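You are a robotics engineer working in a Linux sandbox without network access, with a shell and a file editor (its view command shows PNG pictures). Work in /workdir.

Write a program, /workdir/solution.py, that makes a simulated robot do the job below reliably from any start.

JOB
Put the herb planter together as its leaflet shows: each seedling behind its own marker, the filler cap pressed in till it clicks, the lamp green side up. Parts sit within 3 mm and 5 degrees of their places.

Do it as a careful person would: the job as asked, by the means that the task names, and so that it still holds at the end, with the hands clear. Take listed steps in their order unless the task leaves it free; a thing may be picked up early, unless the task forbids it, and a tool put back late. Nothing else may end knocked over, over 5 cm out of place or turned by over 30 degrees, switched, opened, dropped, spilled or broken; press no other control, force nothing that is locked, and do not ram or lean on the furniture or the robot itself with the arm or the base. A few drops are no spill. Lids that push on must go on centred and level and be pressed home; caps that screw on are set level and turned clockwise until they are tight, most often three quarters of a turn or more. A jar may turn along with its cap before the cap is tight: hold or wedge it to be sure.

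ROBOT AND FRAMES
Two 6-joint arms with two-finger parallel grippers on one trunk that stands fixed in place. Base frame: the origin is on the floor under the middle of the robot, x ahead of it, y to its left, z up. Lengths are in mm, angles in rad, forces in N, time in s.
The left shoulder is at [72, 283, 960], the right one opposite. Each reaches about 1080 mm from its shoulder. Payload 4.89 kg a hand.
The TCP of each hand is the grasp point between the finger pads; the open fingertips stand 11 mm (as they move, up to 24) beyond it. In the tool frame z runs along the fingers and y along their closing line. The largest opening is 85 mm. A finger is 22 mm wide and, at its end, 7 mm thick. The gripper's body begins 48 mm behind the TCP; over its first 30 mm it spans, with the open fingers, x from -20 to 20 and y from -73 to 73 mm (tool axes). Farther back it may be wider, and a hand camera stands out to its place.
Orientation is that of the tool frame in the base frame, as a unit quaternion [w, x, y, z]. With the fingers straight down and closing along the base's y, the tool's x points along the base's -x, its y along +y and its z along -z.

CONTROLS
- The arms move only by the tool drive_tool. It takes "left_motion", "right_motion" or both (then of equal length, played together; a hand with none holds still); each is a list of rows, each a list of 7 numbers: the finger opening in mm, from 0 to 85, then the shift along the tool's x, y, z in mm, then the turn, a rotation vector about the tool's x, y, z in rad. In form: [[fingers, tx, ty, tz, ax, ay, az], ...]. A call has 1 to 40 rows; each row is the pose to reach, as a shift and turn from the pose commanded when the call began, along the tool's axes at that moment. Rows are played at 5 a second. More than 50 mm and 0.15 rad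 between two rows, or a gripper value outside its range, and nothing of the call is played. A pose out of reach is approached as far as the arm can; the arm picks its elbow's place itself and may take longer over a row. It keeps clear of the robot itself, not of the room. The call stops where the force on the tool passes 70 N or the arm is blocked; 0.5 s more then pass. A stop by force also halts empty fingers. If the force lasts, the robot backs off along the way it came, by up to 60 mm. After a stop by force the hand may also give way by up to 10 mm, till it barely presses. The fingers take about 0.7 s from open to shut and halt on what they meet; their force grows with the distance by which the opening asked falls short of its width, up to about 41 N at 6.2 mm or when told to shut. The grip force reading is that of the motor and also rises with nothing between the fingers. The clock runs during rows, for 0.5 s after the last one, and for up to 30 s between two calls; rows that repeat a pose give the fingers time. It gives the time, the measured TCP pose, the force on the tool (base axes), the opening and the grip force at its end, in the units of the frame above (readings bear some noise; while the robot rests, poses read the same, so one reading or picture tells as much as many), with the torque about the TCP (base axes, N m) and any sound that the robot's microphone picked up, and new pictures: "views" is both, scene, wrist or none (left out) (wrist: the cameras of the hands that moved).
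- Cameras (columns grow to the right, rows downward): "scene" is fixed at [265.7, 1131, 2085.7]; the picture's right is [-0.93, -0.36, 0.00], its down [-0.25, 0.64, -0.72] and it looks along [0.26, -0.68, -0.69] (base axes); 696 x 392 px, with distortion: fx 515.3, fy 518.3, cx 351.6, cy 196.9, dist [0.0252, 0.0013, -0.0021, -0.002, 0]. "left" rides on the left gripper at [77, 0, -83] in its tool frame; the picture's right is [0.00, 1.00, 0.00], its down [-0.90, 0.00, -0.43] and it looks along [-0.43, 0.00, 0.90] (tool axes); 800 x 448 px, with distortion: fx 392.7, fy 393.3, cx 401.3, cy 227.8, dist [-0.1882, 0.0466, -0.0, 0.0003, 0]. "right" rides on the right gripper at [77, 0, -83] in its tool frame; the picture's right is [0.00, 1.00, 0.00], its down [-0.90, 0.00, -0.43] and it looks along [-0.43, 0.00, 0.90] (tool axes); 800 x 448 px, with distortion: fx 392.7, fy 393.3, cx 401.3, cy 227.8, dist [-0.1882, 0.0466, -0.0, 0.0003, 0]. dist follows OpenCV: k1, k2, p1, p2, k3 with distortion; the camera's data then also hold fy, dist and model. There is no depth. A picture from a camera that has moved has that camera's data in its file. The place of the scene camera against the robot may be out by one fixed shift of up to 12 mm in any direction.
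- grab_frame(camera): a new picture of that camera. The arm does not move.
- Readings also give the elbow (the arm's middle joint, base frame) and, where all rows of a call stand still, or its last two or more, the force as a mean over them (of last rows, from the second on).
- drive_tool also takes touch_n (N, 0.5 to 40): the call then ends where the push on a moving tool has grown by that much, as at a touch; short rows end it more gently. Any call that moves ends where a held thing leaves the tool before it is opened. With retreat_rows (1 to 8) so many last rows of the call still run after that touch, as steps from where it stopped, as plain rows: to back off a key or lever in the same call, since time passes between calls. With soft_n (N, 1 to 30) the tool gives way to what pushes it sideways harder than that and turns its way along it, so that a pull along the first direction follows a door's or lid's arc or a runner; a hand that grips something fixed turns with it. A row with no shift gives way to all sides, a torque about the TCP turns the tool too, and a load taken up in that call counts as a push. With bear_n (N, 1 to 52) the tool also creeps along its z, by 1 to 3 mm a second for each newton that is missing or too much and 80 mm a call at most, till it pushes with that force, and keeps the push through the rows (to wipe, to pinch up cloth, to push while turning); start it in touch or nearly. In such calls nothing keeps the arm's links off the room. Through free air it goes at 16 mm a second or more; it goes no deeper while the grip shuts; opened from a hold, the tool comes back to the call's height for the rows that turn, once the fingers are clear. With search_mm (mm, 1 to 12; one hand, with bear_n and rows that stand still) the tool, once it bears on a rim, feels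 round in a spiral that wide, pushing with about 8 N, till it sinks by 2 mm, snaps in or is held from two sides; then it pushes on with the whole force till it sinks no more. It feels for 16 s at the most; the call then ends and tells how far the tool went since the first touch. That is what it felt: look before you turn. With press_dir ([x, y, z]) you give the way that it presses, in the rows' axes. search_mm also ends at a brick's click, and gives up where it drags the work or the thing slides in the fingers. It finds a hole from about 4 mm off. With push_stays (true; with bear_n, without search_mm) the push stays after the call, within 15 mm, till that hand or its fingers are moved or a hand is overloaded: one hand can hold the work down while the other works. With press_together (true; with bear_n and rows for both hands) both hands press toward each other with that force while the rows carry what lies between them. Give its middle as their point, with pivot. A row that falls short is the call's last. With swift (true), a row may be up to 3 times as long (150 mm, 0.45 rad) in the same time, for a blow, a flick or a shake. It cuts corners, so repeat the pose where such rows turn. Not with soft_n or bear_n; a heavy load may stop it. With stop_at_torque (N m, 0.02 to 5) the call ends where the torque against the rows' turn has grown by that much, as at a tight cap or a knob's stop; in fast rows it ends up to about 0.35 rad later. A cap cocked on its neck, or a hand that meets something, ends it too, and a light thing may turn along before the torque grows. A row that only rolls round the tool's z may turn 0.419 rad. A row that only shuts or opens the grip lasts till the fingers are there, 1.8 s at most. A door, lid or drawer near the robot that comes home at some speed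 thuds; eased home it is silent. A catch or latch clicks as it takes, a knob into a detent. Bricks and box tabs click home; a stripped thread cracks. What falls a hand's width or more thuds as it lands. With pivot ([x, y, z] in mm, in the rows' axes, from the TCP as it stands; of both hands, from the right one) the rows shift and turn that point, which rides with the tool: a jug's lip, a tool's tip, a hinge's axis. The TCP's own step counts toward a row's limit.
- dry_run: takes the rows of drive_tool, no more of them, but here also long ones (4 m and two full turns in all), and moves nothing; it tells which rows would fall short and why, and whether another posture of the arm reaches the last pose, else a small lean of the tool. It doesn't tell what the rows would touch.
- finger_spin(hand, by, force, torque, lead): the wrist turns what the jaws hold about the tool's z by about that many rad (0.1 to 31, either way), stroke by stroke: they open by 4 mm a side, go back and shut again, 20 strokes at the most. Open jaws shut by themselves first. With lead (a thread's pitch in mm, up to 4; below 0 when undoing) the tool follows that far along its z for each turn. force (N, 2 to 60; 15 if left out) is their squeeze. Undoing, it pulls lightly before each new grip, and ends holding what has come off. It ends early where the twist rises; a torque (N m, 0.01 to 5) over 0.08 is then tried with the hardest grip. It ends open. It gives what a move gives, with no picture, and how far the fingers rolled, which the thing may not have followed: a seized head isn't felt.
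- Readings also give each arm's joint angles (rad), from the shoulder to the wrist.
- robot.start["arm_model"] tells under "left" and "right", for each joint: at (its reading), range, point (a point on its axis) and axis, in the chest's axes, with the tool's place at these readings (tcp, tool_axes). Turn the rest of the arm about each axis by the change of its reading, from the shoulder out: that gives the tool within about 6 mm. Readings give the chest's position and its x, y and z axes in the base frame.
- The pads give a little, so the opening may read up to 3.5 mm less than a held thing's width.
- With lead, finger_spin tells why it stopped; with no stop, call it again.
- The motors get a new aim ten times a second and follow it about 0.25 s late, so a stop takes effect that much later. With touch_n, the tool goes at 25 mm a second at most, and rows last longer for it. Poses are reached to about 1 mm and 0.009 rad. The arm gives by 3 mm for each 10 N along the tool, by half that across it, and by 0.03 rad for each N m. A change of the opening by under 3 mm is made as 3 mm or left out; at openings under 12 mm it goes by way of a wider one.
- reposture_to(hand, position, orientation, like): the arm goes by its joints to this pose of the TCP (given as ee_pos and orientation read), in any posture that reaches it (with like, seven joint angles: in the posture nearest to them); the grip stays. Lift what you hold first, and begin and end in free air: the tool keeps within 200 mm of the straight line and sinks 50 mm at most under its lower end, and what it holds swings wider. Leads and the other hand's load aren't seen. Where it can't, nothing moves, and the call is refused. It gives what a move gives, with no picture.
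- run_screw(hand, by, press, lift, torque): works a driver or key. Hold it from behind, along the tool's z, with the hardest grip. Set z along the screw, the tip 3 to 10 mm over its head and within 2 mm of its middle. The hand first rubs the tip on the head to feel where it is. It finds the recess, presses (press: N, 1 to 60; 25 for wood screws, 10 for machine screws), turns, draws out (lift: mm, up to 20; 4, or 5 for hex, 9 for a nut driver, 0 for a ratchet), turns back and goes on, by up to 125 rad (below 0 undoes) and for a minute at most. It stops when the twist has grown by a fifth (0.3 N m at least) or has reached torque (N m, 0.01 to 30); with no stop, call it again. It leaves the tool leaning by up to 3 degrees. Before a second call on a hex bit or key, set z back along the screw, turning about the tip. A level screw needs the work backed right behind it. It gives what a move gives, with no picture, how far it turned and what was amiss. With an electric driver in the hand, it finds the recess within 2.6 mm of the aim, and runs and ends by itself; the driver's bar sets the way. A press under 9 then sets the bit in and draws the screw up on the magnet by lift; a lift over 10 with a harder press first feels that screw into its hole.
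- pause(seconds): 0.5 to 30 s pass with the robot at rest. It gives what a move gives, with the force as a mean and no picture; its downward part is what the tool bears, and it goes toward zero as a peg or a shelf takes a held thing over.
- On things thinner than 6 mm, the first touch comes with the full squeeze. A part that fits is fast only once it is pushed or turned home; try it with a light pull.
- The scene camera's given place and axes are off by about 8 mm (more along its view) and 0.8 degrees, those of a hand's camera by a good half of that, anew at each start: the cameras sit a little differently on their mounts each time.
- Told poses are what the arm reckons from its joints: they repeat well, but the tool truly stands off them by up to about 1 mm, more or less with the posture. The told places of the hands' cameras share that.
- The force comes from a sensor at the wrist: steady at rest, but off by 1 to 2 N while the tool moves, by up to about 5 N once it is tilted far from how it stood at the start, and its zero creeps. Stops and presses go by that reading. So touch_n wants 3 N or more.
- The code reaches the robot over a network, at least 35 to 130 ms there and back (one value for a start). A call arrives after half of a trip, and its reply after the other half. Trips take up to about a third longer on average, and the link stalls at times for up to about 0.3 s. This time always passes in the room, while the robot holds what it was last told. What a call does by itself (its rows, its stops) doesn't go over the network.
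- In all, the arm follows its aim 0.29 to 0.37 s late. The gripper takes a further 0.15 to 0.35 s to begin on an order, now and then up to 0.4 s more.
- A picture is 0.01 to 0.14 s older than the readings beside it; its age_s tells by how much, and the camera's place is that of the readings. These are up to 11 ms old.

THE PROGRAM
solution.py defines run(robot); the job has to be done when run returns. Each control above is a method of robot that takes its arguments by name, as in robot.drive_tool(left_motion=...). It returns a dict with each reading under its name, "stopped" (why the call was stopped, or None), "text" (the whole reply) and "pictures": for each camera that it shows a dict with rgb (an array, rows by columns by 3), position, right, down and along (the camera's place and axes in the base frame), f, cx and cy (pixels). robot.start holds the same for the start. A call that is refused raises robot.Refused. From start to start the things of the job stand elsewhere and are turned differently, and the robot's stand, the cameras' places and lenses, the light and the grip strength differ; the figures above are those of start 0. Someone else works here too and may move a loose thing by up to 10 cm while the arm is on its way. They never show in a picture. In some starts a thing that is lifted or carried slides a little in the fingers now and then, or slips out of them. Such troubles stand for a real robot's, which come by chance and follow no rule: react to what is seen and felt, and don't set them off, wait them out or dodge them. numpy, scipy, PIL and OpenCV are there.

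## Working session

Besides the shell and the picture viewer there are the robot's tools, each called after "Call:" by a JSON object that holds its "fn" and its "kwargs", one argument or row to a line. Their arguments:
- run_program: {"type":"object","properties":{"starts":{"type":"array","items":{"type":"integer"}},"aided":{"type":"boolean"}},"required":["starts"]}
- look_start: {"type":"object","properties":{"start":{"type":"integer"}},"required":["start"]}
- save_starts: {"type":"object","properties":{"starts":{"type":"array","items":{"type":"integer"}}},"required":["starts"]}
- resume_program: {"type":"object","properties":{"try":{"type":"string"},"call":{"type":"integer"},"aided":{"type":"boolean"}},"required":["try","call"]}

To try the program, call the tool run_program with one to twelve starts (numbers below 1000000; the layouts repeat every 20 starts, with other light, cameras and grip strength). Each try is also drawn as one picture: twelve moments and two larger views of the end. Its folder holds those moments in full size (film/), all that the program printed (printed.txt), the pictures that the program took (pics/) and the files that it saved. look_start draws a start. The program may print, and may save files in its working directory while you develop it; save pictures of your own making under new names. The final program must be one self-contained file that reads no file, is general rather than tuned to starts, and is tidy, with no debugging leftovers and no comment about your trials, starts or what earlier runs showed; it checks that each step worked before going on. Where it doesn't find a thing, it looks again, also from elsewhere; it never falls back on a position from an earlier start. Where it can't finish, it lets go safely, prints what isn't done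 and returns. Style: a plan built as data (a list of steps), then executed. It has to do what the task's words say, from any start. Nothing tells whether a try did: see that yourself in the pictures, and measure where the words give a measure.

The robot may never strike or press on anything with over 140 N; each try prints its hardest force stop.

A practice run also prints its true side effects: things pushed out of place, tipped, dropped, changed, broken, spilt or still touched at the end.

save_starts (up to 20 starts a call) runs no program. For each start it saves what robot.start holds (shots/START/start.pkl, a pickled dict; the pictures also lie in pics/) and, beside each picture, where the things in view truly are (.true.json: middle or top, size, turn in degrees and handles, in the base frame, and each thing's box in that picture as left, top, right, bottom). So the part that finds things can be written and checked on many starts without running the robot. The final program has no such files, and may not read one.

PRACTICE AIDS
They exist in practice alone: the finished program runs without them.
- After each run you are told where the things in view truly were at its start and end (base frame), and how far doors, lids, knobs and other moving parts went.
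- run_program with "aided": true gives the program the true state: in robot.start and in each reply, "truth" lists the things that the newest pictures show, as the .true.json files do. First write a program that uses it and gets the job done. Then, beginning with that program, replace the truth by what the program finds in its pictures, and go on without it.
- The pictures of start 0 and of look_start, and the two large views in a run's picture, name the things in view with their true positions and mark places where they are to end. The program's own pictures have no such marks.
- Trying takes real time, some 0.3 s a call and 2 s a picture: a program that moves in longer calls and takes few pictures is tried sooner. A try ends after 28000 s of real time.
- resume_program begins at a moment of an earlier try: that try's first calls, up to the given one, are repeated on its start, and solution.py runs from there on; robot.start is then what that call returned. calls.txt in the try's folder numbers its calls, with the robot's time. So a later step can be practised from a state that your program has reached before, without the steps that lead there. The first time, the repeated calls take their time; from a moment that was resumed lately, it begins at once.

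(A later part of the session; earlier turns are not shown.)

```bash
cd /workdir && cat src/d_arms.py src/e_bench.py
```

```text
# ---------------------------------------------------------------- the arms

OPEN = 85.0
Posture = namedtuple('Posture', 'slack roll pan aslant bones')


class Arm:
    """One arm with its hand, its camera and what it holds."""

    def __init__(self, robot, side):
        self.robot, self.side = robot, side
        self.sign = 1 if side == 'left' else -1
        self.shoulder = np.array([60.0, 420.0 * self.sign, 960.0])
        self.mount, self.balance = np.eye(4), np.ones(3)
        self.calibrated = False
        self.opening = OPEN
        self.grip = None     # the grip in use, from the approach till the hand is clear again
        self.load = None     # the thing in the hand
        self.gripped = None  # its pose in the tool's frame as it was taken
        self.hold = None     # that pose as it was last seen
        self.setbacks = 0    # troubles since it was taken
        self.misses = 0      # how many of them were failures to get it in
        self.sounds = ''     # what was heard since then
        self.read(robot.start)
        self.aim = self.at

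    def read(self, reply):
        w, x, y, z = reply[f'{self.side}_orientation']
        self.at = pose(Rotation.from_quat([x, y, z, w]).as_matrix(), reply[f'{self.side}_ee_pos'])
        self.width = reply[f'{self.side}_grip_width']
        self.span = self.width + 0.1 * reply[f'{self.side}_finger_force']  # between the pads, which give
        self.sounds += str(reply.get('heard') or '')
        self.reply = reply
        if self.load:
            self.load.at = self.at @ self.hold

    def posture(self, tool):
        """The reach left at a pose, the turns of the last and the first joint, how far the tool
        leans out of the arm's plane, and points in the links."""
        along = tool[:3, 2]
        wrist = tool[:3, 3] - 242 * along
        x, y, _ = wrist - self.shoulder
        pan = np.arctan2(y, x) + self.sign * np.arcsin(134 / max(np.hypot(x, y), 135))
        left = np.array([-np.sin(pan), np.cos(pan), 0])
        pivot = unit(np.cross(along, left))
        knee = wrist - 100 * pivot
        end = knee + 134 * self.sign * left
        span, line = np.linalg.norm(end - self.shoulder), unit(end - self.shoulder)
        near = (span ** 2 + 425 ** 2 - 392 ** 2) / (2 * span)
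        elbow = self.shoulder + near * line + np.sqrt(max(425 ** 2 - near ** 2, 0)) * np.cross(line, left)
        roll = np.arctan2(-tool[:3, 0] @ np.cross(pivot, along), -tool[:3, 0] @ pivot)
        bones = [a + np.arange(count)[:, None] / count * (b - a) for a, b, count in (
            (wrist + 50 * along, wrist, 1), (wrist, knee, 3), (knee, end, 3), (end, elbow, 9))]
        return Posture(817 - span, np.degrees(roll), np.degrees(pan), 90 - angle(along, left), np.vstack(bones))

    def reaches(self, tool, spare=4):
        if angle(tool[:3, 2], -Z) > 80 - spare:
            return False
        posture = self.posture(tool)
        return spare <= posture.slack < 520 and abs(posture.roll) < 170 - spare and abs(posture.aslant) < 62 - spare

    def drawn_in(self, tool, by=0):
        """A pose moved toward the shoulder by so much, or as far as it takes to reach it."""
        toward = unit((self.shoulder - tool[:3, 3]) * [1, 1, 0])
        while by < 400 and self.posture(shift(*toward * by) @ tool).slack < 4:
            by += 8
        return shift(*toward * by) @ tool

    def bearing(self, tool):
        """A pose's place, its turn about the upright as the last joint is wound, and its lean after that."""
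        level, posture = swing(tool[:3, 2], -Z) @ tool, self.posture(tool)
        yaw = np.degrees(np.arctan2(-level[1, 0], -level[0, 0]))
        yaw += 360 * round((posture.pan + posture.roll - yaw) / 360)
        return np.r_[tool[:3, 3], yaw, rotvec(turn(Z, -yaw) @ tool @ inverse(DOWN))]

    def line(self, start, goal, stride, swivel=6, eased=False):
        """Poses on the way to a goal; what hangs upright at both ends stays upright."""
        a, b = self.bearing(start), self.bearing(goal)
        turning = abs(b[3] - a[3]) + np.degrees(np.linalg.norm(b[4:] - a[4:]))
        steps = max(apart(start, goal) / stride, turning / swivel, 0.1) * (1.5 if eased else 1)
        shares = np.linspace(0, 1, int(np.ceil(steps)) + 1)[1:]
        if eased:
            shares = shares ** 2 * (3 - 2 * shares)
        return [shift(*c[:3]) @ turn(Z, c[3]) @ twist(c[4:]) @ DOWN for c in a + shares[:, None] * (b - a)]

    def drive(self, poses, views='none', **guards):
        """Plays poses as rows. Tells why it was stopped, if it was."""
        while poses:
            count = min([40] + [k for k, tool in enumerate(poses) if k and turned(self.aim, tool) > 150])
            played, poses = poses[:count], poses[count:]
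            steps = [inverse(self.aim) @ tool for tool in played]
            rows = [[float(value) for value in (self.opening, *step[:3, 3], *rotvec(step))] for step in steps]
            try:
                self.read(self.robot.drive_tool(**{f'{self.side}_motion': rows},
                                                views='none' if poses else views, **guards))
            except self.robot.Refused as refusal:
                raise Trouble(f'a move of the {self.side} arm was refused: {refusal}') from None
            astray = apart(played[-1], self.at) > 4 or turned(played[-1], self.at) > 2
            self.aim = self.at if astray or self.reply['stopped'] else played[-1]
            if self.reply['stopped']:
                return self.reply['stopped']
        return None

    def move(self, *goals, look=False):
        """Goes through free air by straight lines, and takes a picture at the end if asked."""
        for corners in (goals, goals[-1:]):
            poses = [self.aim]
            for goal in corners:
                poses += self.line(poses[-1], goal, 35 if self.load else 45, eased=True)
            stopped = self.drive(poses[1:] + poses[-1:], views='wrist' if look else 'none')
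            if stopped:
                raise Trouble(f'the {self.side} arm was {stopped}')
            if self.aim is not self.at:
                break
        if apart(self.at, goals[-1]) > 8:
            raise Trouble(f'the {self.side} arm fell short')
        if len(poses) > 3:
            self.aim = shift(*0.6 * (self.at[:3, 3] - self.aim[:3, 3])) @ self.aim
        return View(self.reply['pictures'][self.side], self) if look else None

    def look(self):
        return View(self.robot.grab_frame(camera=self.side)['pictures'][self.side], self)

    def trim(self, goal, within=0.25):
        """Goes to a pose close by, making up for what the arm lags behind its aim."""
        for _ in range(3):
            self.move(shift(*self.aim[:3, 3] - self.at[:3, 3]) @ goal)
            if apart(self.at, goal) < within:
                break

    def feel(self, way, stride, force=5):
        """Goes straight by so much, or till it touches something. Tells why it stopped, if it did."""
        start, was = self.aim, self.at[:3, 3]
        stopped = self.drive(self.line(start, shift(*way) @ start, stride), touch_n=force)
        if touched(stopped):
            self.aim = shift(*unit(way) * (unit(way) @ (self.at[:3, 3] - was))) @ start
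        return stopped

    def push(self, force, **search):
        """Presses straight down on what it touches."""
        self.drive([self.aim] * 6, bear_n=force, press_dir=[float(-v) for v in self.aim[2, :3]], **search)
        self.aim = self.at

    def fingers(self, opening):
        self.opening = opening
        for _ in range(3):
            if not self.drive([self.aim] * 4):
                break


def touched(stopped):
    return 'as was asked' in (stopped or '')

# ---------------------------------------------------------------- the table top

WORKSPACE = np.array([(590, -720), (1100, 720)])
TABLE_SPAN = 505.0  # how far to either side of the trough parts are looked for
# Likely errors of a pose, as fit takes them.
STANDING = (0.5, 0.5, 6, 3, 3, 1.5)  # of a part that was sighted upright
TUMBLED = (6, 6, 6, 4, 4, 5)         # of one that was sighted in another way
KNOWN = (0.7, 0.7, 3, 2.5, 2.5, 0.6)  # of one that was measured before
LEVEL = (0.05, 0.05, 3, 2.5, 2.5, 0.6)  # of such a one that stands
STEADY = (0.1, 0.1, 0.6, 2, 2, 0.6)  # of the planter
SEATED = (1, 1, 1, 2, 2, 1.5)  # of a part that was put in
# Pictures of the left half of the table, as x, y, yaw and tilt; those of the right half mirror them.
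SWEEPS = [[(780, y, 0, 20) for y in (460, 240, 20)],
          [(690, y, 25, -10) for y in (520, 300, 80)] + [(950, y, -30, 15) for y in (80, 300, 520)]]
# Pictures of one spot, as yaw and tilt.
ALL_ROUND = ((-70, 10), (0, -10), (70, 10))
FAR_APART = ((-75, 28), (0, -20), (75, 28))
FROM_THE_FRONT = ((-40, 30), (0, 35), (40, 30))


def good(found):
    return found.edges > 0.56 and found.colours > 0.55 and found.count > 20


def weight(found):
    """How strongly pictures speak for a fit."""
    return (found.edges - 0.5) * found.count ** 0.5


def leaning(target, yaw, tilt, distance):
    """The tool's pose from which its camera looks at a point."""
    axes = turn(Z, yaw) @ turn(Y, -tilt) @ DOWN
    return shift(*target) @ axes @ pose(LENS[:3, :3]) @ shift(z=-distance) @ inverse(LENS)


def spins(shape, at):
    """The poses that look like a given one, that one first where the part is not round."""
    if shape.rounded:
        level = np.degrees(np.arctan2(-at[2, 1], -at[2, 0])) if angle(at[:3, 2], Z) > 10 else 0
        return [at @ turn(Z, level + spin) for spin in range(0, 360, 15)]
    return [at, at @ turn(Z, 180)] if shape.half_turn else [at]


def nearest(shape, seat, at):
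    """Of the poses that look like seat, the one that is the least turn away from at."""
    if shape.rounded:
        return pose((swing(at[:3, 2], seat[:3, 2]) @ at)[:3, :3], seat[:3, 3])
    return min(spins(shape, seat), key=lambda spun: turned(spun, at))


class Bench:
    """What is known of the table top, and the ways over it."""

    def __init__(self, robot, kinds):
        self.arms = [Arm(robot, side) for side in ('right', 'left')]
        self.things = []
        self.missing = [Thing(kind) for kind in kinds]
        self.letdowns = []  # the tool's poses in grips that failed
        self.ghosts = []    # sightings that a closer look disproved: the part's kind and its pose
        self.table = 750.0
        self.region = WORKSPACE

    def all(self, kind):
        return [thing for thing in self.things if thing.kind == kind]

    def others(self, *left_out):
        return [thing for thing in self.things if thing not in left_out]

    def solid(self, *left_out):
        """The parts, which can hide one another."""
        return [thing for thing in self.others(*left_out) if thing.kind not in ('holder', 'leaflet')]

    def holder(self, thing):
        """The holder that a thing stands in, if it stands on a board."""
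        foot = thing.at @ shift(z=-thing.shape.height)
        on_board = abs(foot[2, 3] - self.table - BOARD) < 4.5 and angle(foot[:3, 2], Z) < 8
        return [Thing('holder', foot @ shift(z=thing.shape.socket))] * bool(on_board and thing.shape.socket)

    def relocate(self, thing, at):
        """Notes a thing's new pose; the planter moves as a whole."""
        if thing.fitted:
            motion = at @ inverse(thing.at)
            for part in self.things:
                part.at = motion @ part.at if part.fitted else part.at
        thing.at = at

    def lose(self, thing):
        self.things.remove(thing)
        self.missing.insert(0, thing)

    # ------------------------------------------------------------ getting about

    def gaps(self, arm, tool, opening, things, load=None, floor=None):
        """The room that a pose leaves to the floor and to each thing, beyond a safe margin."""
        groups = [carry(tool, points) for points in hand_points(round(opening))]
        groups += [arm.posture(tool).bones, np.zeros((0, 3)) if load is None else carry(tool, load)]
        points = np.vstack(groups)
        margins = np.repeat([1, 3, 6, 64, 2], [len(group) for group in groups])
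        floor = self.table + BOARD if floor is None else floor
        return np.array([(points[:, 2] - margins).min() - floor]
                        + [(thing.distance(points, margins + 20) - margins).min() for thing in things])

    def route(self, arm, goal):
        """Corners of a way to a pose that keeps the arm and its load clear of everything."""
        load = carry(arm.hold, arm.load.shape.skin) if arm.load else None
        things = self.others(arm.load)

        def room(tool):
            return self.gaps(arm, tool, arm.opening, things, load)

        ends = [(end, room(end)) for end in (arm.aim, goal)]

        def clear(tool, margin):
            needed = np.min([gaps - 2 + 0.2 * apart(tool, end) for end, gaps in ends], axis=0)
            return arm.reaches(tool, 0) and (room(tool) >= np.minimum(needed, margin)).all()

        top = max(arm.aim[2, 3], goal[2, 3])
        for margin in (18, 6):
            for rise, back in sorted(product((0, 30, 70, 120, 170, 230), (0, 90, 200)), key=sum):
                corners = [arm.drawn_in(shift(z=top + rise - end[2, 3]) @ end, back) for end, _ in ends] + [goal]
                legs = [leg for leg in zip([arm.aim] + corners, corners) if not np.allclose(*leg, atol=1e-3)]
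                if all(clear(tool, margin) for leg in legs for tool in arm.line(*leg, 22, 9)):
                    return [end for _, end in legs] or [goal]
        raise Trouble(f'there is no clear way for the {arm.side} arm')

    def park(self, arm):
        rest = shift(500, 500 * arm.sign, 1100) @ DOWN
        if apart(arm.aim, rest) > 10:
            arm.move(*self.route(arm, rest))

    def go(self, arm, goal, look=False):
        """Takes an arm to a pose, with the other one out of its way."""
        for other in self.arms:
            if other is not arm:
                self.park(other)
        return arm.move(*self.route(arm, goal), look=look)

    def look_over(self, arm, target, yaw, tilt):
        """A picture of a point, from above the tallest part."""
        ceiling = max([self.table + 210] + [thing.skin[:, 2].max() for thing in self.solid() if thing.fitted]) + 25
        for distance in range(280, 520, 10):
            tool = leaning(target, yaw, tilt, distance)
            if carry(tool, np.vstack(hand_points(OPEN)))[:, 2].min() > ceiling:
                break
        arm.opening, tool = OPEN, arm.drawn_in(tool)
        for _ in range(8):
            if self.gaps(arm, tool, OPEN, self.things).min() < 15:
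                tool = arm.drawn_in(shift(z=12) @ tool, 16)
        return self.go(arm, tool, look=True)

    def look_around(self, arm, target, angles=ALL_ROUND):
        facing = arm.posture(leaning(target, 0, 0, 300)).pan * (angles != FROM_THE_FRONT)
        return [self.look_over(arm, target, facing + yaw, tilt) for yaw, tilt in angles]

    def sweep(self, arm, stops):
        return [self.look_over(arm, (x, y * arm.sign, self.table + 40), yaw * arm.sign, tilt)
                for x, y, yaw, tilt in stops]

    def handiest(self, target):
        """The free arm that has the least far to reach to a point."""
        return min((arm for arm in self.arms if not arm.load), key=lambda arm: np.linalg.norm(target - arm.shoulder))

    # ------------------------------------------------------------ finding things

    def measure(self, thing, views, freedom=None, reach=4.0, calibrate=False):
        """Fits a thing to pictures, from where it is thought to be."""
        views = [view for view in views if view.covers(thing.skin)] or views
        guess = thing.at
        if not freedom and angle(guess[:3, 2], Z) < 1.5:
            guess, freedom = levelled(guess), STEADY if thing.fitted else LEVEL
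        return fit(views, thing.kind, guess, freedom or KNOWN, self.solid(thing) + self.holder(thing), reach,
                   shift(*thing.middle), calibrate)

    def confirm(self, thing, views):
        """Makes sure that a thing is where it was, and notes its pose more exactly."""
        found = self.measure(thing, views)
        if good(found):
            self.relocate(thing, found.at)
        elif found.colours < 0.4 or found.count > 20 and (found.edges < 0.4 or apart(found.at, thing.at) > 2.5):
            thing.doubtful = True
            raise Trouble(f'the {thing.kind} is not where it was')

    def stances(self, thing, effort):
        """Poses to search for, with the search's step and their likely errors.

        By effort: as laid out, turned any way, fallen over, on top of something, leaning on something.
        """
        shape = thing.shape
        big = shape.skin[:, 0].max() > 100
        step = 7.0 if big else 3.0 if effort < 2 else 4.5
        stride = min(15, np.degrees(1.6 * step / shape.skin[:, 0].max()))
        feet = [thing.skin[:, 2].min() - self.table] if thing.fitted and thing.at is not None else shape.stands
        yaws, leans = np.arange(0, 180 if shape.half_turn and effort < 2 else 360, stride), [turn(X, 0)]
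        if effort == 0:
            yaws = [side + off for side in range(0, 180 if shape.half_turn else 360, 90)
                    for off in stride * np.arange(-2, 3)]
        if effort > 1 and (thing.fitted or thing.kind == 'leaflet') or effort == 1 and shape.rounded:
            feet = []
        elif effort > 1:
            feet = (0, BOARD) if effort == 2 else range(0, 100, 11)
            leans += [turn(X, lean) for lean in shape.lies]
        if effort > 2 and big and thing.at is not None:
            yaws = np.degrees(np.arctan2(thing.at[1, 0], thing.at[0, 0])) + stride * np.arange(-8, 9)
        if effort > 3:
            leans = ([turn(axis, lean) for axis in (X, Y) for lean in (-28, -14, 14, 28)] if big else
                     [turn(X, lean) for lean in range(15, 180, 15)])
        poses = [shift(z=self.table + foot) @ shape.resting(lean, yaw) for foot, lean in product(feet, leans)
                 for yaw in ([0] if shape.rounded and abs(lean[2, 2]) > 0.999 else yaws)]
        return poses, step, STANDING if effort < 2 else TUMBLED

    def sightings(self, thing, views, region, effort):
        """Fits at the poses at which the pictures show a thing's kind."""
        stances, step, freedom = self.stances(thing, effort)
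        rough = not views[0].arm.calibrated
        guesses = search(views, thing.shape, stances, *np.clip(region, *self.region), step) if stances else []
        fits = [self.measure(Thing(thing.kind, guess), views, freedom, step * (2 if rough else 1.5), rough)
                for guess in guesses]
        return list(filter(good, fits))

    def believable(self, kind, at):
        """Whether a sighting is neither of a part that is known nor one that was disproved."""
        new = Thing(kind, at)
        if any(kind == ghost and apart(at, where) < 12 and turned(at, nearest(new.shape, where, at)) < 20
               for ghost, where in self.ghosts):
            return False
        return all(np.linalg.norm(new.middle - thing.middle) > 20 and np.mean(thing.distance(new.skin, 2) < 1) < 0.2
                   for thing in self.things if thing.family == new.family)

    def gather(self, kind, albums, effort):
        """Notes the missing things of a kind that sets of pictures show, each within its region.
        A weak sighting is looked at from nearby first."""
        wanted = [thing for thing in self.missing if thing.kind == kind]
        fits = [found for album in albums if wanted for found in self.sightings(wanted[0], *album, effort)]
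        for found in sorted(fits, key=weight, reverse=True):
            if not wanted or not self.believable(kind, found.at):
                continue
            if weight(found) < 1.7 and kind != 'leaflet' and all(arm.calibrated for arm in self.arms):
                seen = Thing(kind, found.at)
                found = self.measure(seen, self.look_around(self.handiest(seen.middle), seen.middle), TUMBLED)
                if not good(found) or weight(found) < 0.8:
                    self.ghosts.append((kind, seen.at))
                    continue
            thing = wanted.pop(0)
            if thing.at is None:
                thing.at = nearest(thing.shape, found.at, turn(Z, -45))
            self.relocate(thing, nearest(thing.shape, found.at, thing.at))
            self.missing.remove(thing)
            self.things.append(thing)

    def gather_all(self, albums, efforts):
        for effort in range(efforts):
            for kind in dict.fromkeys(thing.kind for thing in self.missing):
                self.gather(kind, albums, effort)

    def half(self, arm):
        """An arm's half of the table."""
        return np.c_[WORKSPACE[:, 0], sorted([-60 * arm.sign, WORKSPACE[1, 1] * arm.sign])]

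    def comb(self, sweeps):
        """Searches the whole table for missing parts, from one set of directions after another."""
        for stops in sweeps:
            if any(thing.kind != 'leaflet' for thing in self.missing):
                free = [arm for arm in self.arms if not arm.load]
                self.gather_all([(self.sweep(arm, stops), self.half(arm) if len(free) > 1 else WORKSPACE)
                                 for arm in free], 4)

    def calibrate(self, arm, kind):
        """Finds how a camera sits on its hand, from all round a big part. Returns the pictures."""
        arm.move(shift(z=max(0, 1080 - arm.aim[2, 3])) @ arm.aim)
        for thing in self.all(kind):
            self.lose(thing)
        for stops in SWEEPS:
            views = self.sweep(arm, stops)
            for effort in range(2):
                self.gather(kind, [(views, WORKSPACE)], effort)
            if self.all(kind):
                break
        else:
            raise Trouble(f'the {kind} is not to be seen')
        gauge = self.all(kind)[0]
        views += self.look_around(arm, gauge.at[:3, 3], FAR_APART)
        for reach in (12, 3):
            found = self.measure(gauge, views, (1, 1, 3, 8, 8, 8), reach, calibrate=True)
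            gauge.at, arm.mount = found.at, found.mount
        if found.edges < 0.7:
            arm.mount = np.eye(4)
            raise Trouble(f'the pictures of the {kind} disagree')
        height = found.at[2, 3] - gauge.shape.height - gauge.shape.stands[0]
        self.table = (self.table + height) / 2 if any(other.calibrated for other in self.arms) else height
        arm.calibrated = True
        return views

    def balance(self, arm, views):
        """Sets a camera's colours so that the trough is white."""
        for trough in self.all('trough'):
            points = carry(trough.at, trough.shape.patches[0][1])
            seen = np.vstack([view.smooth[tuple(view.project(points[view.shows(points)]).astype(int).T[::-1])]
                              for view in views])
            if len(seen):
                arm.balance = 1 / np.median(seen / seen.mean(axis=1, keepdims=True), axis=0)
        for view in views:
            view.cache.clear()
```

```bash
cd /workdir && cat dev/hooks.py && ls runs/022_start119 && grep -n "FETCH\|LOWERED\|SLIDE\|PRINT" runs/022_start119/trace.txt | cut -c1-220
```

```text
# ======== dev hooks
import pickle, time, base64, builtins, traceback
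np.set_printoptions(precision=2, suppress=True, linewidth=200)
_trace = open(globals().get('TRACE', 'trace.txt'), 'w'); _t0 = time.process_time()
_SAVE = not globals().get('MOCK')
_views = []; _state = {'calls': 0, 't': 0}
def trace(*a):
    builtins.print('%6.1f %4.0f' % (time.process_time() - _t0, _state['t']), *a, file=_trace); _trace.flush()
def print(*a):
    trace('PRINT', *a); builtins.print(*a)
_vi = View.__init__
def _view_init(self, picture, arm):
    _vi(self, picture, arm); self.n = len(_views); _views.append(1)
    if _SAVE:
        picture = dict(picture); picture['rgb'] = cv2.imencode('.png', np.ascontiguousarray(picture['rgb']))[1]
        rec = dict(picture=picture, side=arm.side, at=arm.at, width=arm.width, mount=arm.mount, balance=arm.balance, truth=_state.get('last'),
                   things=[(t.kind, t.at) for t in _state['bench'].things], load=(arm.load.kind, arm.hold) if arm.load else None)
        pickle.dump(rec, open('view%03d.pkl' % self.n, 'wb'))
    trace('view', self.n, arm.side, arm.at[:3, 3], 'call', _state['calls'])
View.__init__ = _view_init
_fit = fit; _fits = []
def fit(views, kind, guess, freedom, things=(), reach=3.0, frame=None, calibrate=False):
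    f = _fit(views, kind, guess, freedom, things, reach, frame, calibrate)
    _fits.append(dict(views=[v.n for v in views], kind=kind, guess=guess, freedom=freedom, things=[(t.kind, t.at) for t in things], reach=reach, frame=frame, at=f.at, mount=views[0].arm.mount))
    if (good(f) or not _state.get('searching')) and freedom != SLID:
        trace('  fit#%d' % (len(_fits) - 1), kind, [v.n for v in views], f.at[:3, 3], 'd', f.at[:3, 3] - guess[:3, 3], np.degrees(rotvec(f.at @ inverse(guess))), 'e%.2f c%.2f n%d' % (f.edges, f.colours, f.count), 'HAND' * (freedom == IN_HAND) + 'SLID' * (freedom == SLID))
    return f
class _Spy:
    def __init__(self, robot): self._r = robot; self.start = robot.start; self.Refused = robot.Refused
    def __getattr__(self, name):
        f = getattr(self._r, name)
        def call(**kw):
            o = f(**kw); _state['calls'] += 1; _state['t'] = o.get('time_s', _state['t'])
            if 'truth' in o: _state['last'] = o['truth']
            extra = {k: v for k, v in o.items() if not k.startswith(('left_', 'right_', 'chest', 'stopped in')) and k not in ('pictures', 'truth', 'text', 'time_s') and 'joints allow' not in k and v is not None}
            opts = {k: v for k, v in kw.items() if 'motion' not in k and k not in ('views', 'press_dir')}
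            side = 'left' if 'left_motion' in kw else 'right'
            if name == 'drive_tool' and (extra or opts or np.allclose(np.array(kw[side + '_motion'])[:, 1:], 0, atol=1e-6)):
                trace('  call', _state['calls'], side, opts, o[side + '_ee_pos'], 'F', o[side + '_contact_force'], 'w', kw[side + '_motion'][0][0], o[side + '_grip_width'], o[side + '_finger_force'],
                      {k: 'TOUCH' if touched(str(v)) else str(v)[:260] for k, v in extra.items()} or '')
            return o
        return call
_run = run
def run(robot):
    try:
        _run(_Spy(robot))
    except Exception:
        trace(traceback.format_exc()); raise
    finally:
        trace('end')
        if _SAVE: pickle.dump(_fits, open('fits.pkl', 'wb'))
def _wrap(cls, name, before=None, after=None):
    old = getattr(cls, name)
    def new(self, *a, **k):
        if before: before(self, *a, **k)
        out = old(self, *a, **k)
        if after: after(out, self, *a, **k)
        return out
    setattr(cls, name, new)
def _off(out, self, poses, *a, **k):
    last = poses[-1]
    if not out and 'bear_n' not in k and (apart(last, self.at) > 2 or turned(last, self.at) > 0.9):
        trace('  OFF call', _state['calls'], self.side, 'aim', last[:3, 3], 'off', self.at[:3, 3] - last[:3, 3], np.degrees(rotvec(self.at @ inverse(last))))
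_wrap(Arm, 'drive', after=_off)
_wrap(Bench, 'sightings', lambda *a: _state.update(searching=True), lambda out, self, thing, views, region, effort: (_state.update(searching=False), effort > 1 and trace('  searched', thing.kind, effort, len(out))))
_wrap(Bench, 'calibrate', after=lambda out, self, arm, kind: trace('CAL', arm.side, self.all(kind)[0].at[:3, 3], 'mount', arm.mount[:3, 3], np.degrees(rotvec(arm.mount))))
_wrap(Bench, 'lose', lambda self, thing: trace('LOSE', thing.kind, thing.at[:3, 3]))
_wrap(Job, 'hunt', lambda self, thing: trace('HUNT', thing.kind, thing.at[:3, 3]), lambda out, self, thing: trace('HUNTED', thing.kind, thing.at[:3, 3], thing.at[:3, 2], [t.kind for t in self.missing]))
def _slid(out, self, arm, views):
    if arm.gripped is not _state['gripped']:
        m = arm.gripped @ inverse(_state['gripped']); trace('  SLIDE', arm.load.kind, carry(m, (0, 0, 12)) - (0, 0, 12), np.degrees(rotvec(m)))
_wrap(Hands, 'look_at_load', lambda self, arm, views: _state.update(gripped=arm.gripped), _slid)
_wrap(Hands, 'put_back', lambda self, arm: trace('PUTBACK', arm.load.kind))
_wrap(Hands, 'detour', after=lambda out, self, thing, *a: trace('DETOUR', thing.kind, out[0].cost, out[1] and (out[1].at[:3, 3], out[1].at[:3, 2])))
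_wrap(Hands, 'fetch', lambda self, thing, way, rise: trace('FETCH', thing.kind, thing.at[:3, 3], way.arm.side, 'cost %.1f' % way.cost, way.grip[:4], 'tilt %.0f' % angle(way.tool[:3, 2], -thing.at[:3, 2]), 'slack %.0f roll %.0f' % way.arm.posture(way.tool)[:2]))
_wrap(Hands, 'lower', after=lambda out, self, arm, goal, berth, early: trace('LOWERED', arm.load.kind, 'left %.1f early %.1f' % (out, early), 'side', (arm.at - goal)[:2, 3], 'tool', goal[:3, 2], 'roll %.0f' % arm.posture(goal).roll))
def _dump(job):
    arms = [dict(mount=a.mount, balance=a.balance, calibrated=a.calibrated, opening=a.opening, aim=a.aim, sounds=a.sounds) for a in job.arms]
    every = job.things + job.missing
    things = [({k: v for k, v in vars(t).items() if k != 'shape'}, t in job.things) for t in every]
    done = {s.title: every.index(t) if t else None for s, t in job.done.items()}
    pickle.dump(dict(arms=arms, things=things, table=job.table, region=job.region, done=done), open('state%03d.pkl' % _state['calls'], 'wb'))
def _step(self, step):
    if _SAVE and not any(a.load or a.grip for a in self.arms): _dump(self)
    trace('STATE', _state['calls'], step.title)
_wrap(Job, 'carry_out', _step)
def _init(out, self, *a):
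    _state['bench'] = self
    if 'RESUME' not in globals(): return
    _state['calls'], blob = RESUME
    d = pickle.loads(base64.b64decode(blob)); self.table = d['table']; self.region = d.get('region', WORKSPACE)
    for arm, v in zip(self.arms, d['arms']): vars(arm).update(v)
    every, self.missing = [], []
    for v, known in d['things']:
        t = Thing(v['kind']); vars(t).update(v); every.append(t); (self.things if known else self.missing).append(t)
    self.done = {s: None if d['done'][s.title] is None else every[d['done'][s.title]] for s in PLAN if s.title in d['done']}
_wrap(Job, '__init__', after=_init)
calls.txt
film
film.png
fits.pkl
pics
printed.txt
solution.py
state000.pkl
state016.pkl
state036.pkl
state054.pkl
state073.pkl
state091.pkl
state109.pkl
state127.pkl
state145.pkl
state168.pkl
state186.pkl
state204.pkl
state222.pkl
state240.pkl
state249.pkl
state268.pkl
state287.pkl
state308.pkl
trace.txt
view000.pkl
view001.pkl
view002.pkl
view003.pkl
view004.pkl
view005.pkl
view006.pkl
view007.pkl
view008.pkl
view009.pkl
view010.pkl
view011.pkl
view012.pkl
view013.pkl
view014.pkl
view015.pkl
view016.pkl
view017.pkl
view018.pkl
view019.pkl
view020.pkl
view021.pkl
view022.pkl
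view023.pkl
view024.pkl
view025.pkl
view026.pkl
view027.pkl
view028.pkl
view029.pkl
view030.pkl
view031.pkl
view032.pkl
view033.pkl
view034.pkl
view035.pkl
view036.pkl
view037.pkl
view038.pkl
view039.pkl
view040.pkl
view041.pkl
view042.pkl
view043.pkl
view044.pkl
view045.pkl
view046.pkl
view047.pkl
view048.pkl
view049.pkl
view050.pkl
view051.pkl
view052.pkl
view053.pkl
view054.pkl
view055.pkl
view056.pkl
view057.pkl
view058.pkl
view059.pkl
view060.pkl
view061.pkl
view062.pkl
view063.pkl
view064.pkl
view065.pkl
view066.pkl
view067.pkl
view068.pkl
view069.pkl
view070.pkl
view071.pkl
view072.pkl
view073.pkl
view074.pkl
view075.pkl
view076.pkl
view077.pkl
view078.pkl
view079.pkl
view080.pkl
view081.pkl
view082.pkl
view083.pkl
view084.pkl
view085.pkl
view086.pkl
view087.pkl
view088.pkl
view089.pkl
view090.pkl
view091.pkl
view092.pkl
view093.pkl
view094.pkl
view095.pkl
view096.pkl
view097.pkl
view098.pkl
view099.pkl
view100.pkl
view101.pkl
view102.pkl
view103.pkl
view104.pkl
view105.pkl
view106.pkl
view107.pkl
view108.pkl
view109.pkl
view110.pkl
view111.pkl
view112.pkl
view113.pkl
view114.pkl
view115.pkl
view116.pkl
view117.pkl
view118.pkl
view119.pkl
44:  30.3   80 FETCH float [ 820.44 -368.92  863.32] right cost 4.9 ((0, 0, -16), 0, 12, 10) tilt 10 slack 180 roll -41
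65:  32.0  146 LOWERED float left 0.4 early 0.0 side [ 0.07 -0.44] tool [ 0.14  0.09 -0.99] roll -2
74:  32.7  167 FETCH deck [ 789.78 -204.31  780.28] right cost 8.5 ((0, -34.4, -4), 0, 51, 4.5) tilt 0 slack 173 roll -4
90:  34.7  203 LOWERED deck left 0.0 early 0.0 side [ 0.59 -0.04] tool [-0.01 -0.   -1.  ] roll -115
95:  37.8  207 FETCH cup [662.51 329.21 813.66] left cost 7.8 ((0, 0, -5), 0, 56, 7) tilt 0 slack 312 roll 41
113:  40.6  254 LOWERED cup left 0.2 early 3.4 side [ 0.58 -0.21] tool [-0. -0. -1.] roll 7
118:  42.7  258 FETCH cup [737.33 334.09 813.45] left cost 7.9 ((0, 0, -5), 0, 56, 7) tilt 0 slack 239 roll -49
136:  45.2  295 LOWERED cup left 0.7 early 3.3 side [0.38 0.78] tool [ 0.  0. -1.] roll -28
141:  46.5  298 FETCH cup [811.91 338.98 813.3 ] left cost 7.9 ((0, 0, -5), 0, 56, 7) tilt 0 slack 165 roll -49
159:  49.1  334 LOWERED cup left -0.2 early 3.6 side [-0.53  0.23] tool [ 0.  0. -1.] roll -33
164:  50.2  338 FETCH sage seedling [667.57 254.3  826.05] left cost 5.7 ((0, 0, -8), 0, 35, 7) tilt 0 slack 287 roll 3
174:  51.0  352   SLIDE sage seedling [-1.52  0.26  2.13] [ 0.2  -0.48  0.  ]
183:  51.7  372 LOWERED sage seedling left -1.3 early 0.0 side [-0.15  0.02] tool [-0.01  0.01 -1.  ] roll -3
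188:  52.7  376 FETCH dill seedling [742.72 259.2  825.72] left cost 6.4 ((0, 0, -8), 0, 35, 7) tilt 0 slack 215 roll 2
206:  55.0  412 LOWERED dill seedling left -0.7 early 0.0 side [0.46 0.01] tool [-0.    0.01 -1.  ] roll -28
211:  55.9  415 FETCH mint seedling [817.33 264.04 825.69] left cost 6.9 ((0, 0, -8), 0, 35, 7) tilt 0 slack 143 roll 2
230:  58.1  453 LOWERED mint seedling left -0.8 early 0.0 side [ 0.71 -0.44] tool [ 0.  0. -1.] roll -23
247:  59.5  481 FETCH sage marker [657.65 409.1  810.39] left cost 3.5 ((0, 0, -7), 90, 38, 9) tilt 0 slack 325 roll -8
264:  61.8  525 LOWERED sage marker left -0.7 early 0.0 side [1.66 0.35] tool [-0.02 -0.   -1.  ] roll 13
269:  61.9  529 FETCH dill marker [732.53 413.84 810.02] left cost 1.2 ((0, 0, -7), 90, 38, 9) tilt 0 slack 251 roll -8
289:  65.6  567 LOWERED dill marker left -0.7 early 0.0 side [1.68 0.29] tool [-0.01  0.   -1.  ] roll 18
294:  65.7  571 FETCH mint marker [807.18 419.23 810.52] left cost 1.6 ((0, 0, -7), 90, 38, 9) tilt 0 slack 175 roll -8
314:  69.5  612 LOWERED mint marker left -1.5 early 0.0 side [2.5  0.47] tool [-0.02 -0.   -1.  ] roll 23
319:  70.4  616 FETCH cap [ 904.78 -366.55  777.65] right cost 5.8 ((0, 0, -5), 0, 36, 4.5) tilt 0 slack 78 roll -70
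336:  71.6  660 LOWERED cap left -0.2 early 0.0 side [-0.06  0.32] tool [-0.01 -0.01 -1.  ] roll 43
351:  74.1  683 FETCH post [ 664.13 -369.48  957.8 ] right cost 9.0 ((0, 0, -40), 0, 14, 14) tilt 20 slack 373 roll -8
369:  76.7  725 LOWERED post left 0.3 early 0.0 side [-0.41 -0.68] tool [ 0.29  0.17 -0.94] roll -1
374:  77.0  729 FETCH post [ 734.56 -369.69  957.6 ] right cost 1.2 ((0, 0, -40), 0, 14, 14) tilt 0 slack 216 roll 7
396:  78.0  765 LOWERED post left -2.7 early 0.0 side [ 0.22 -0.5 ] tool [ 0.01  0.   -1.  ] roll -0
405:  78.8  786 FETCH lamp [ 789.86 -316.39  786.34] right cost 10.0 ((0, 0, -6), 0, 36, 9) tilt 10 slack 140 roll 2
422:  80.7  827 LOWERED lamp left 1.6 early 0.0 side [ 0.08 -0.1 ] tool [ 0.    0.17 -0.98] roll -112
446:  83.0  857 PRINT The planter is done.
```

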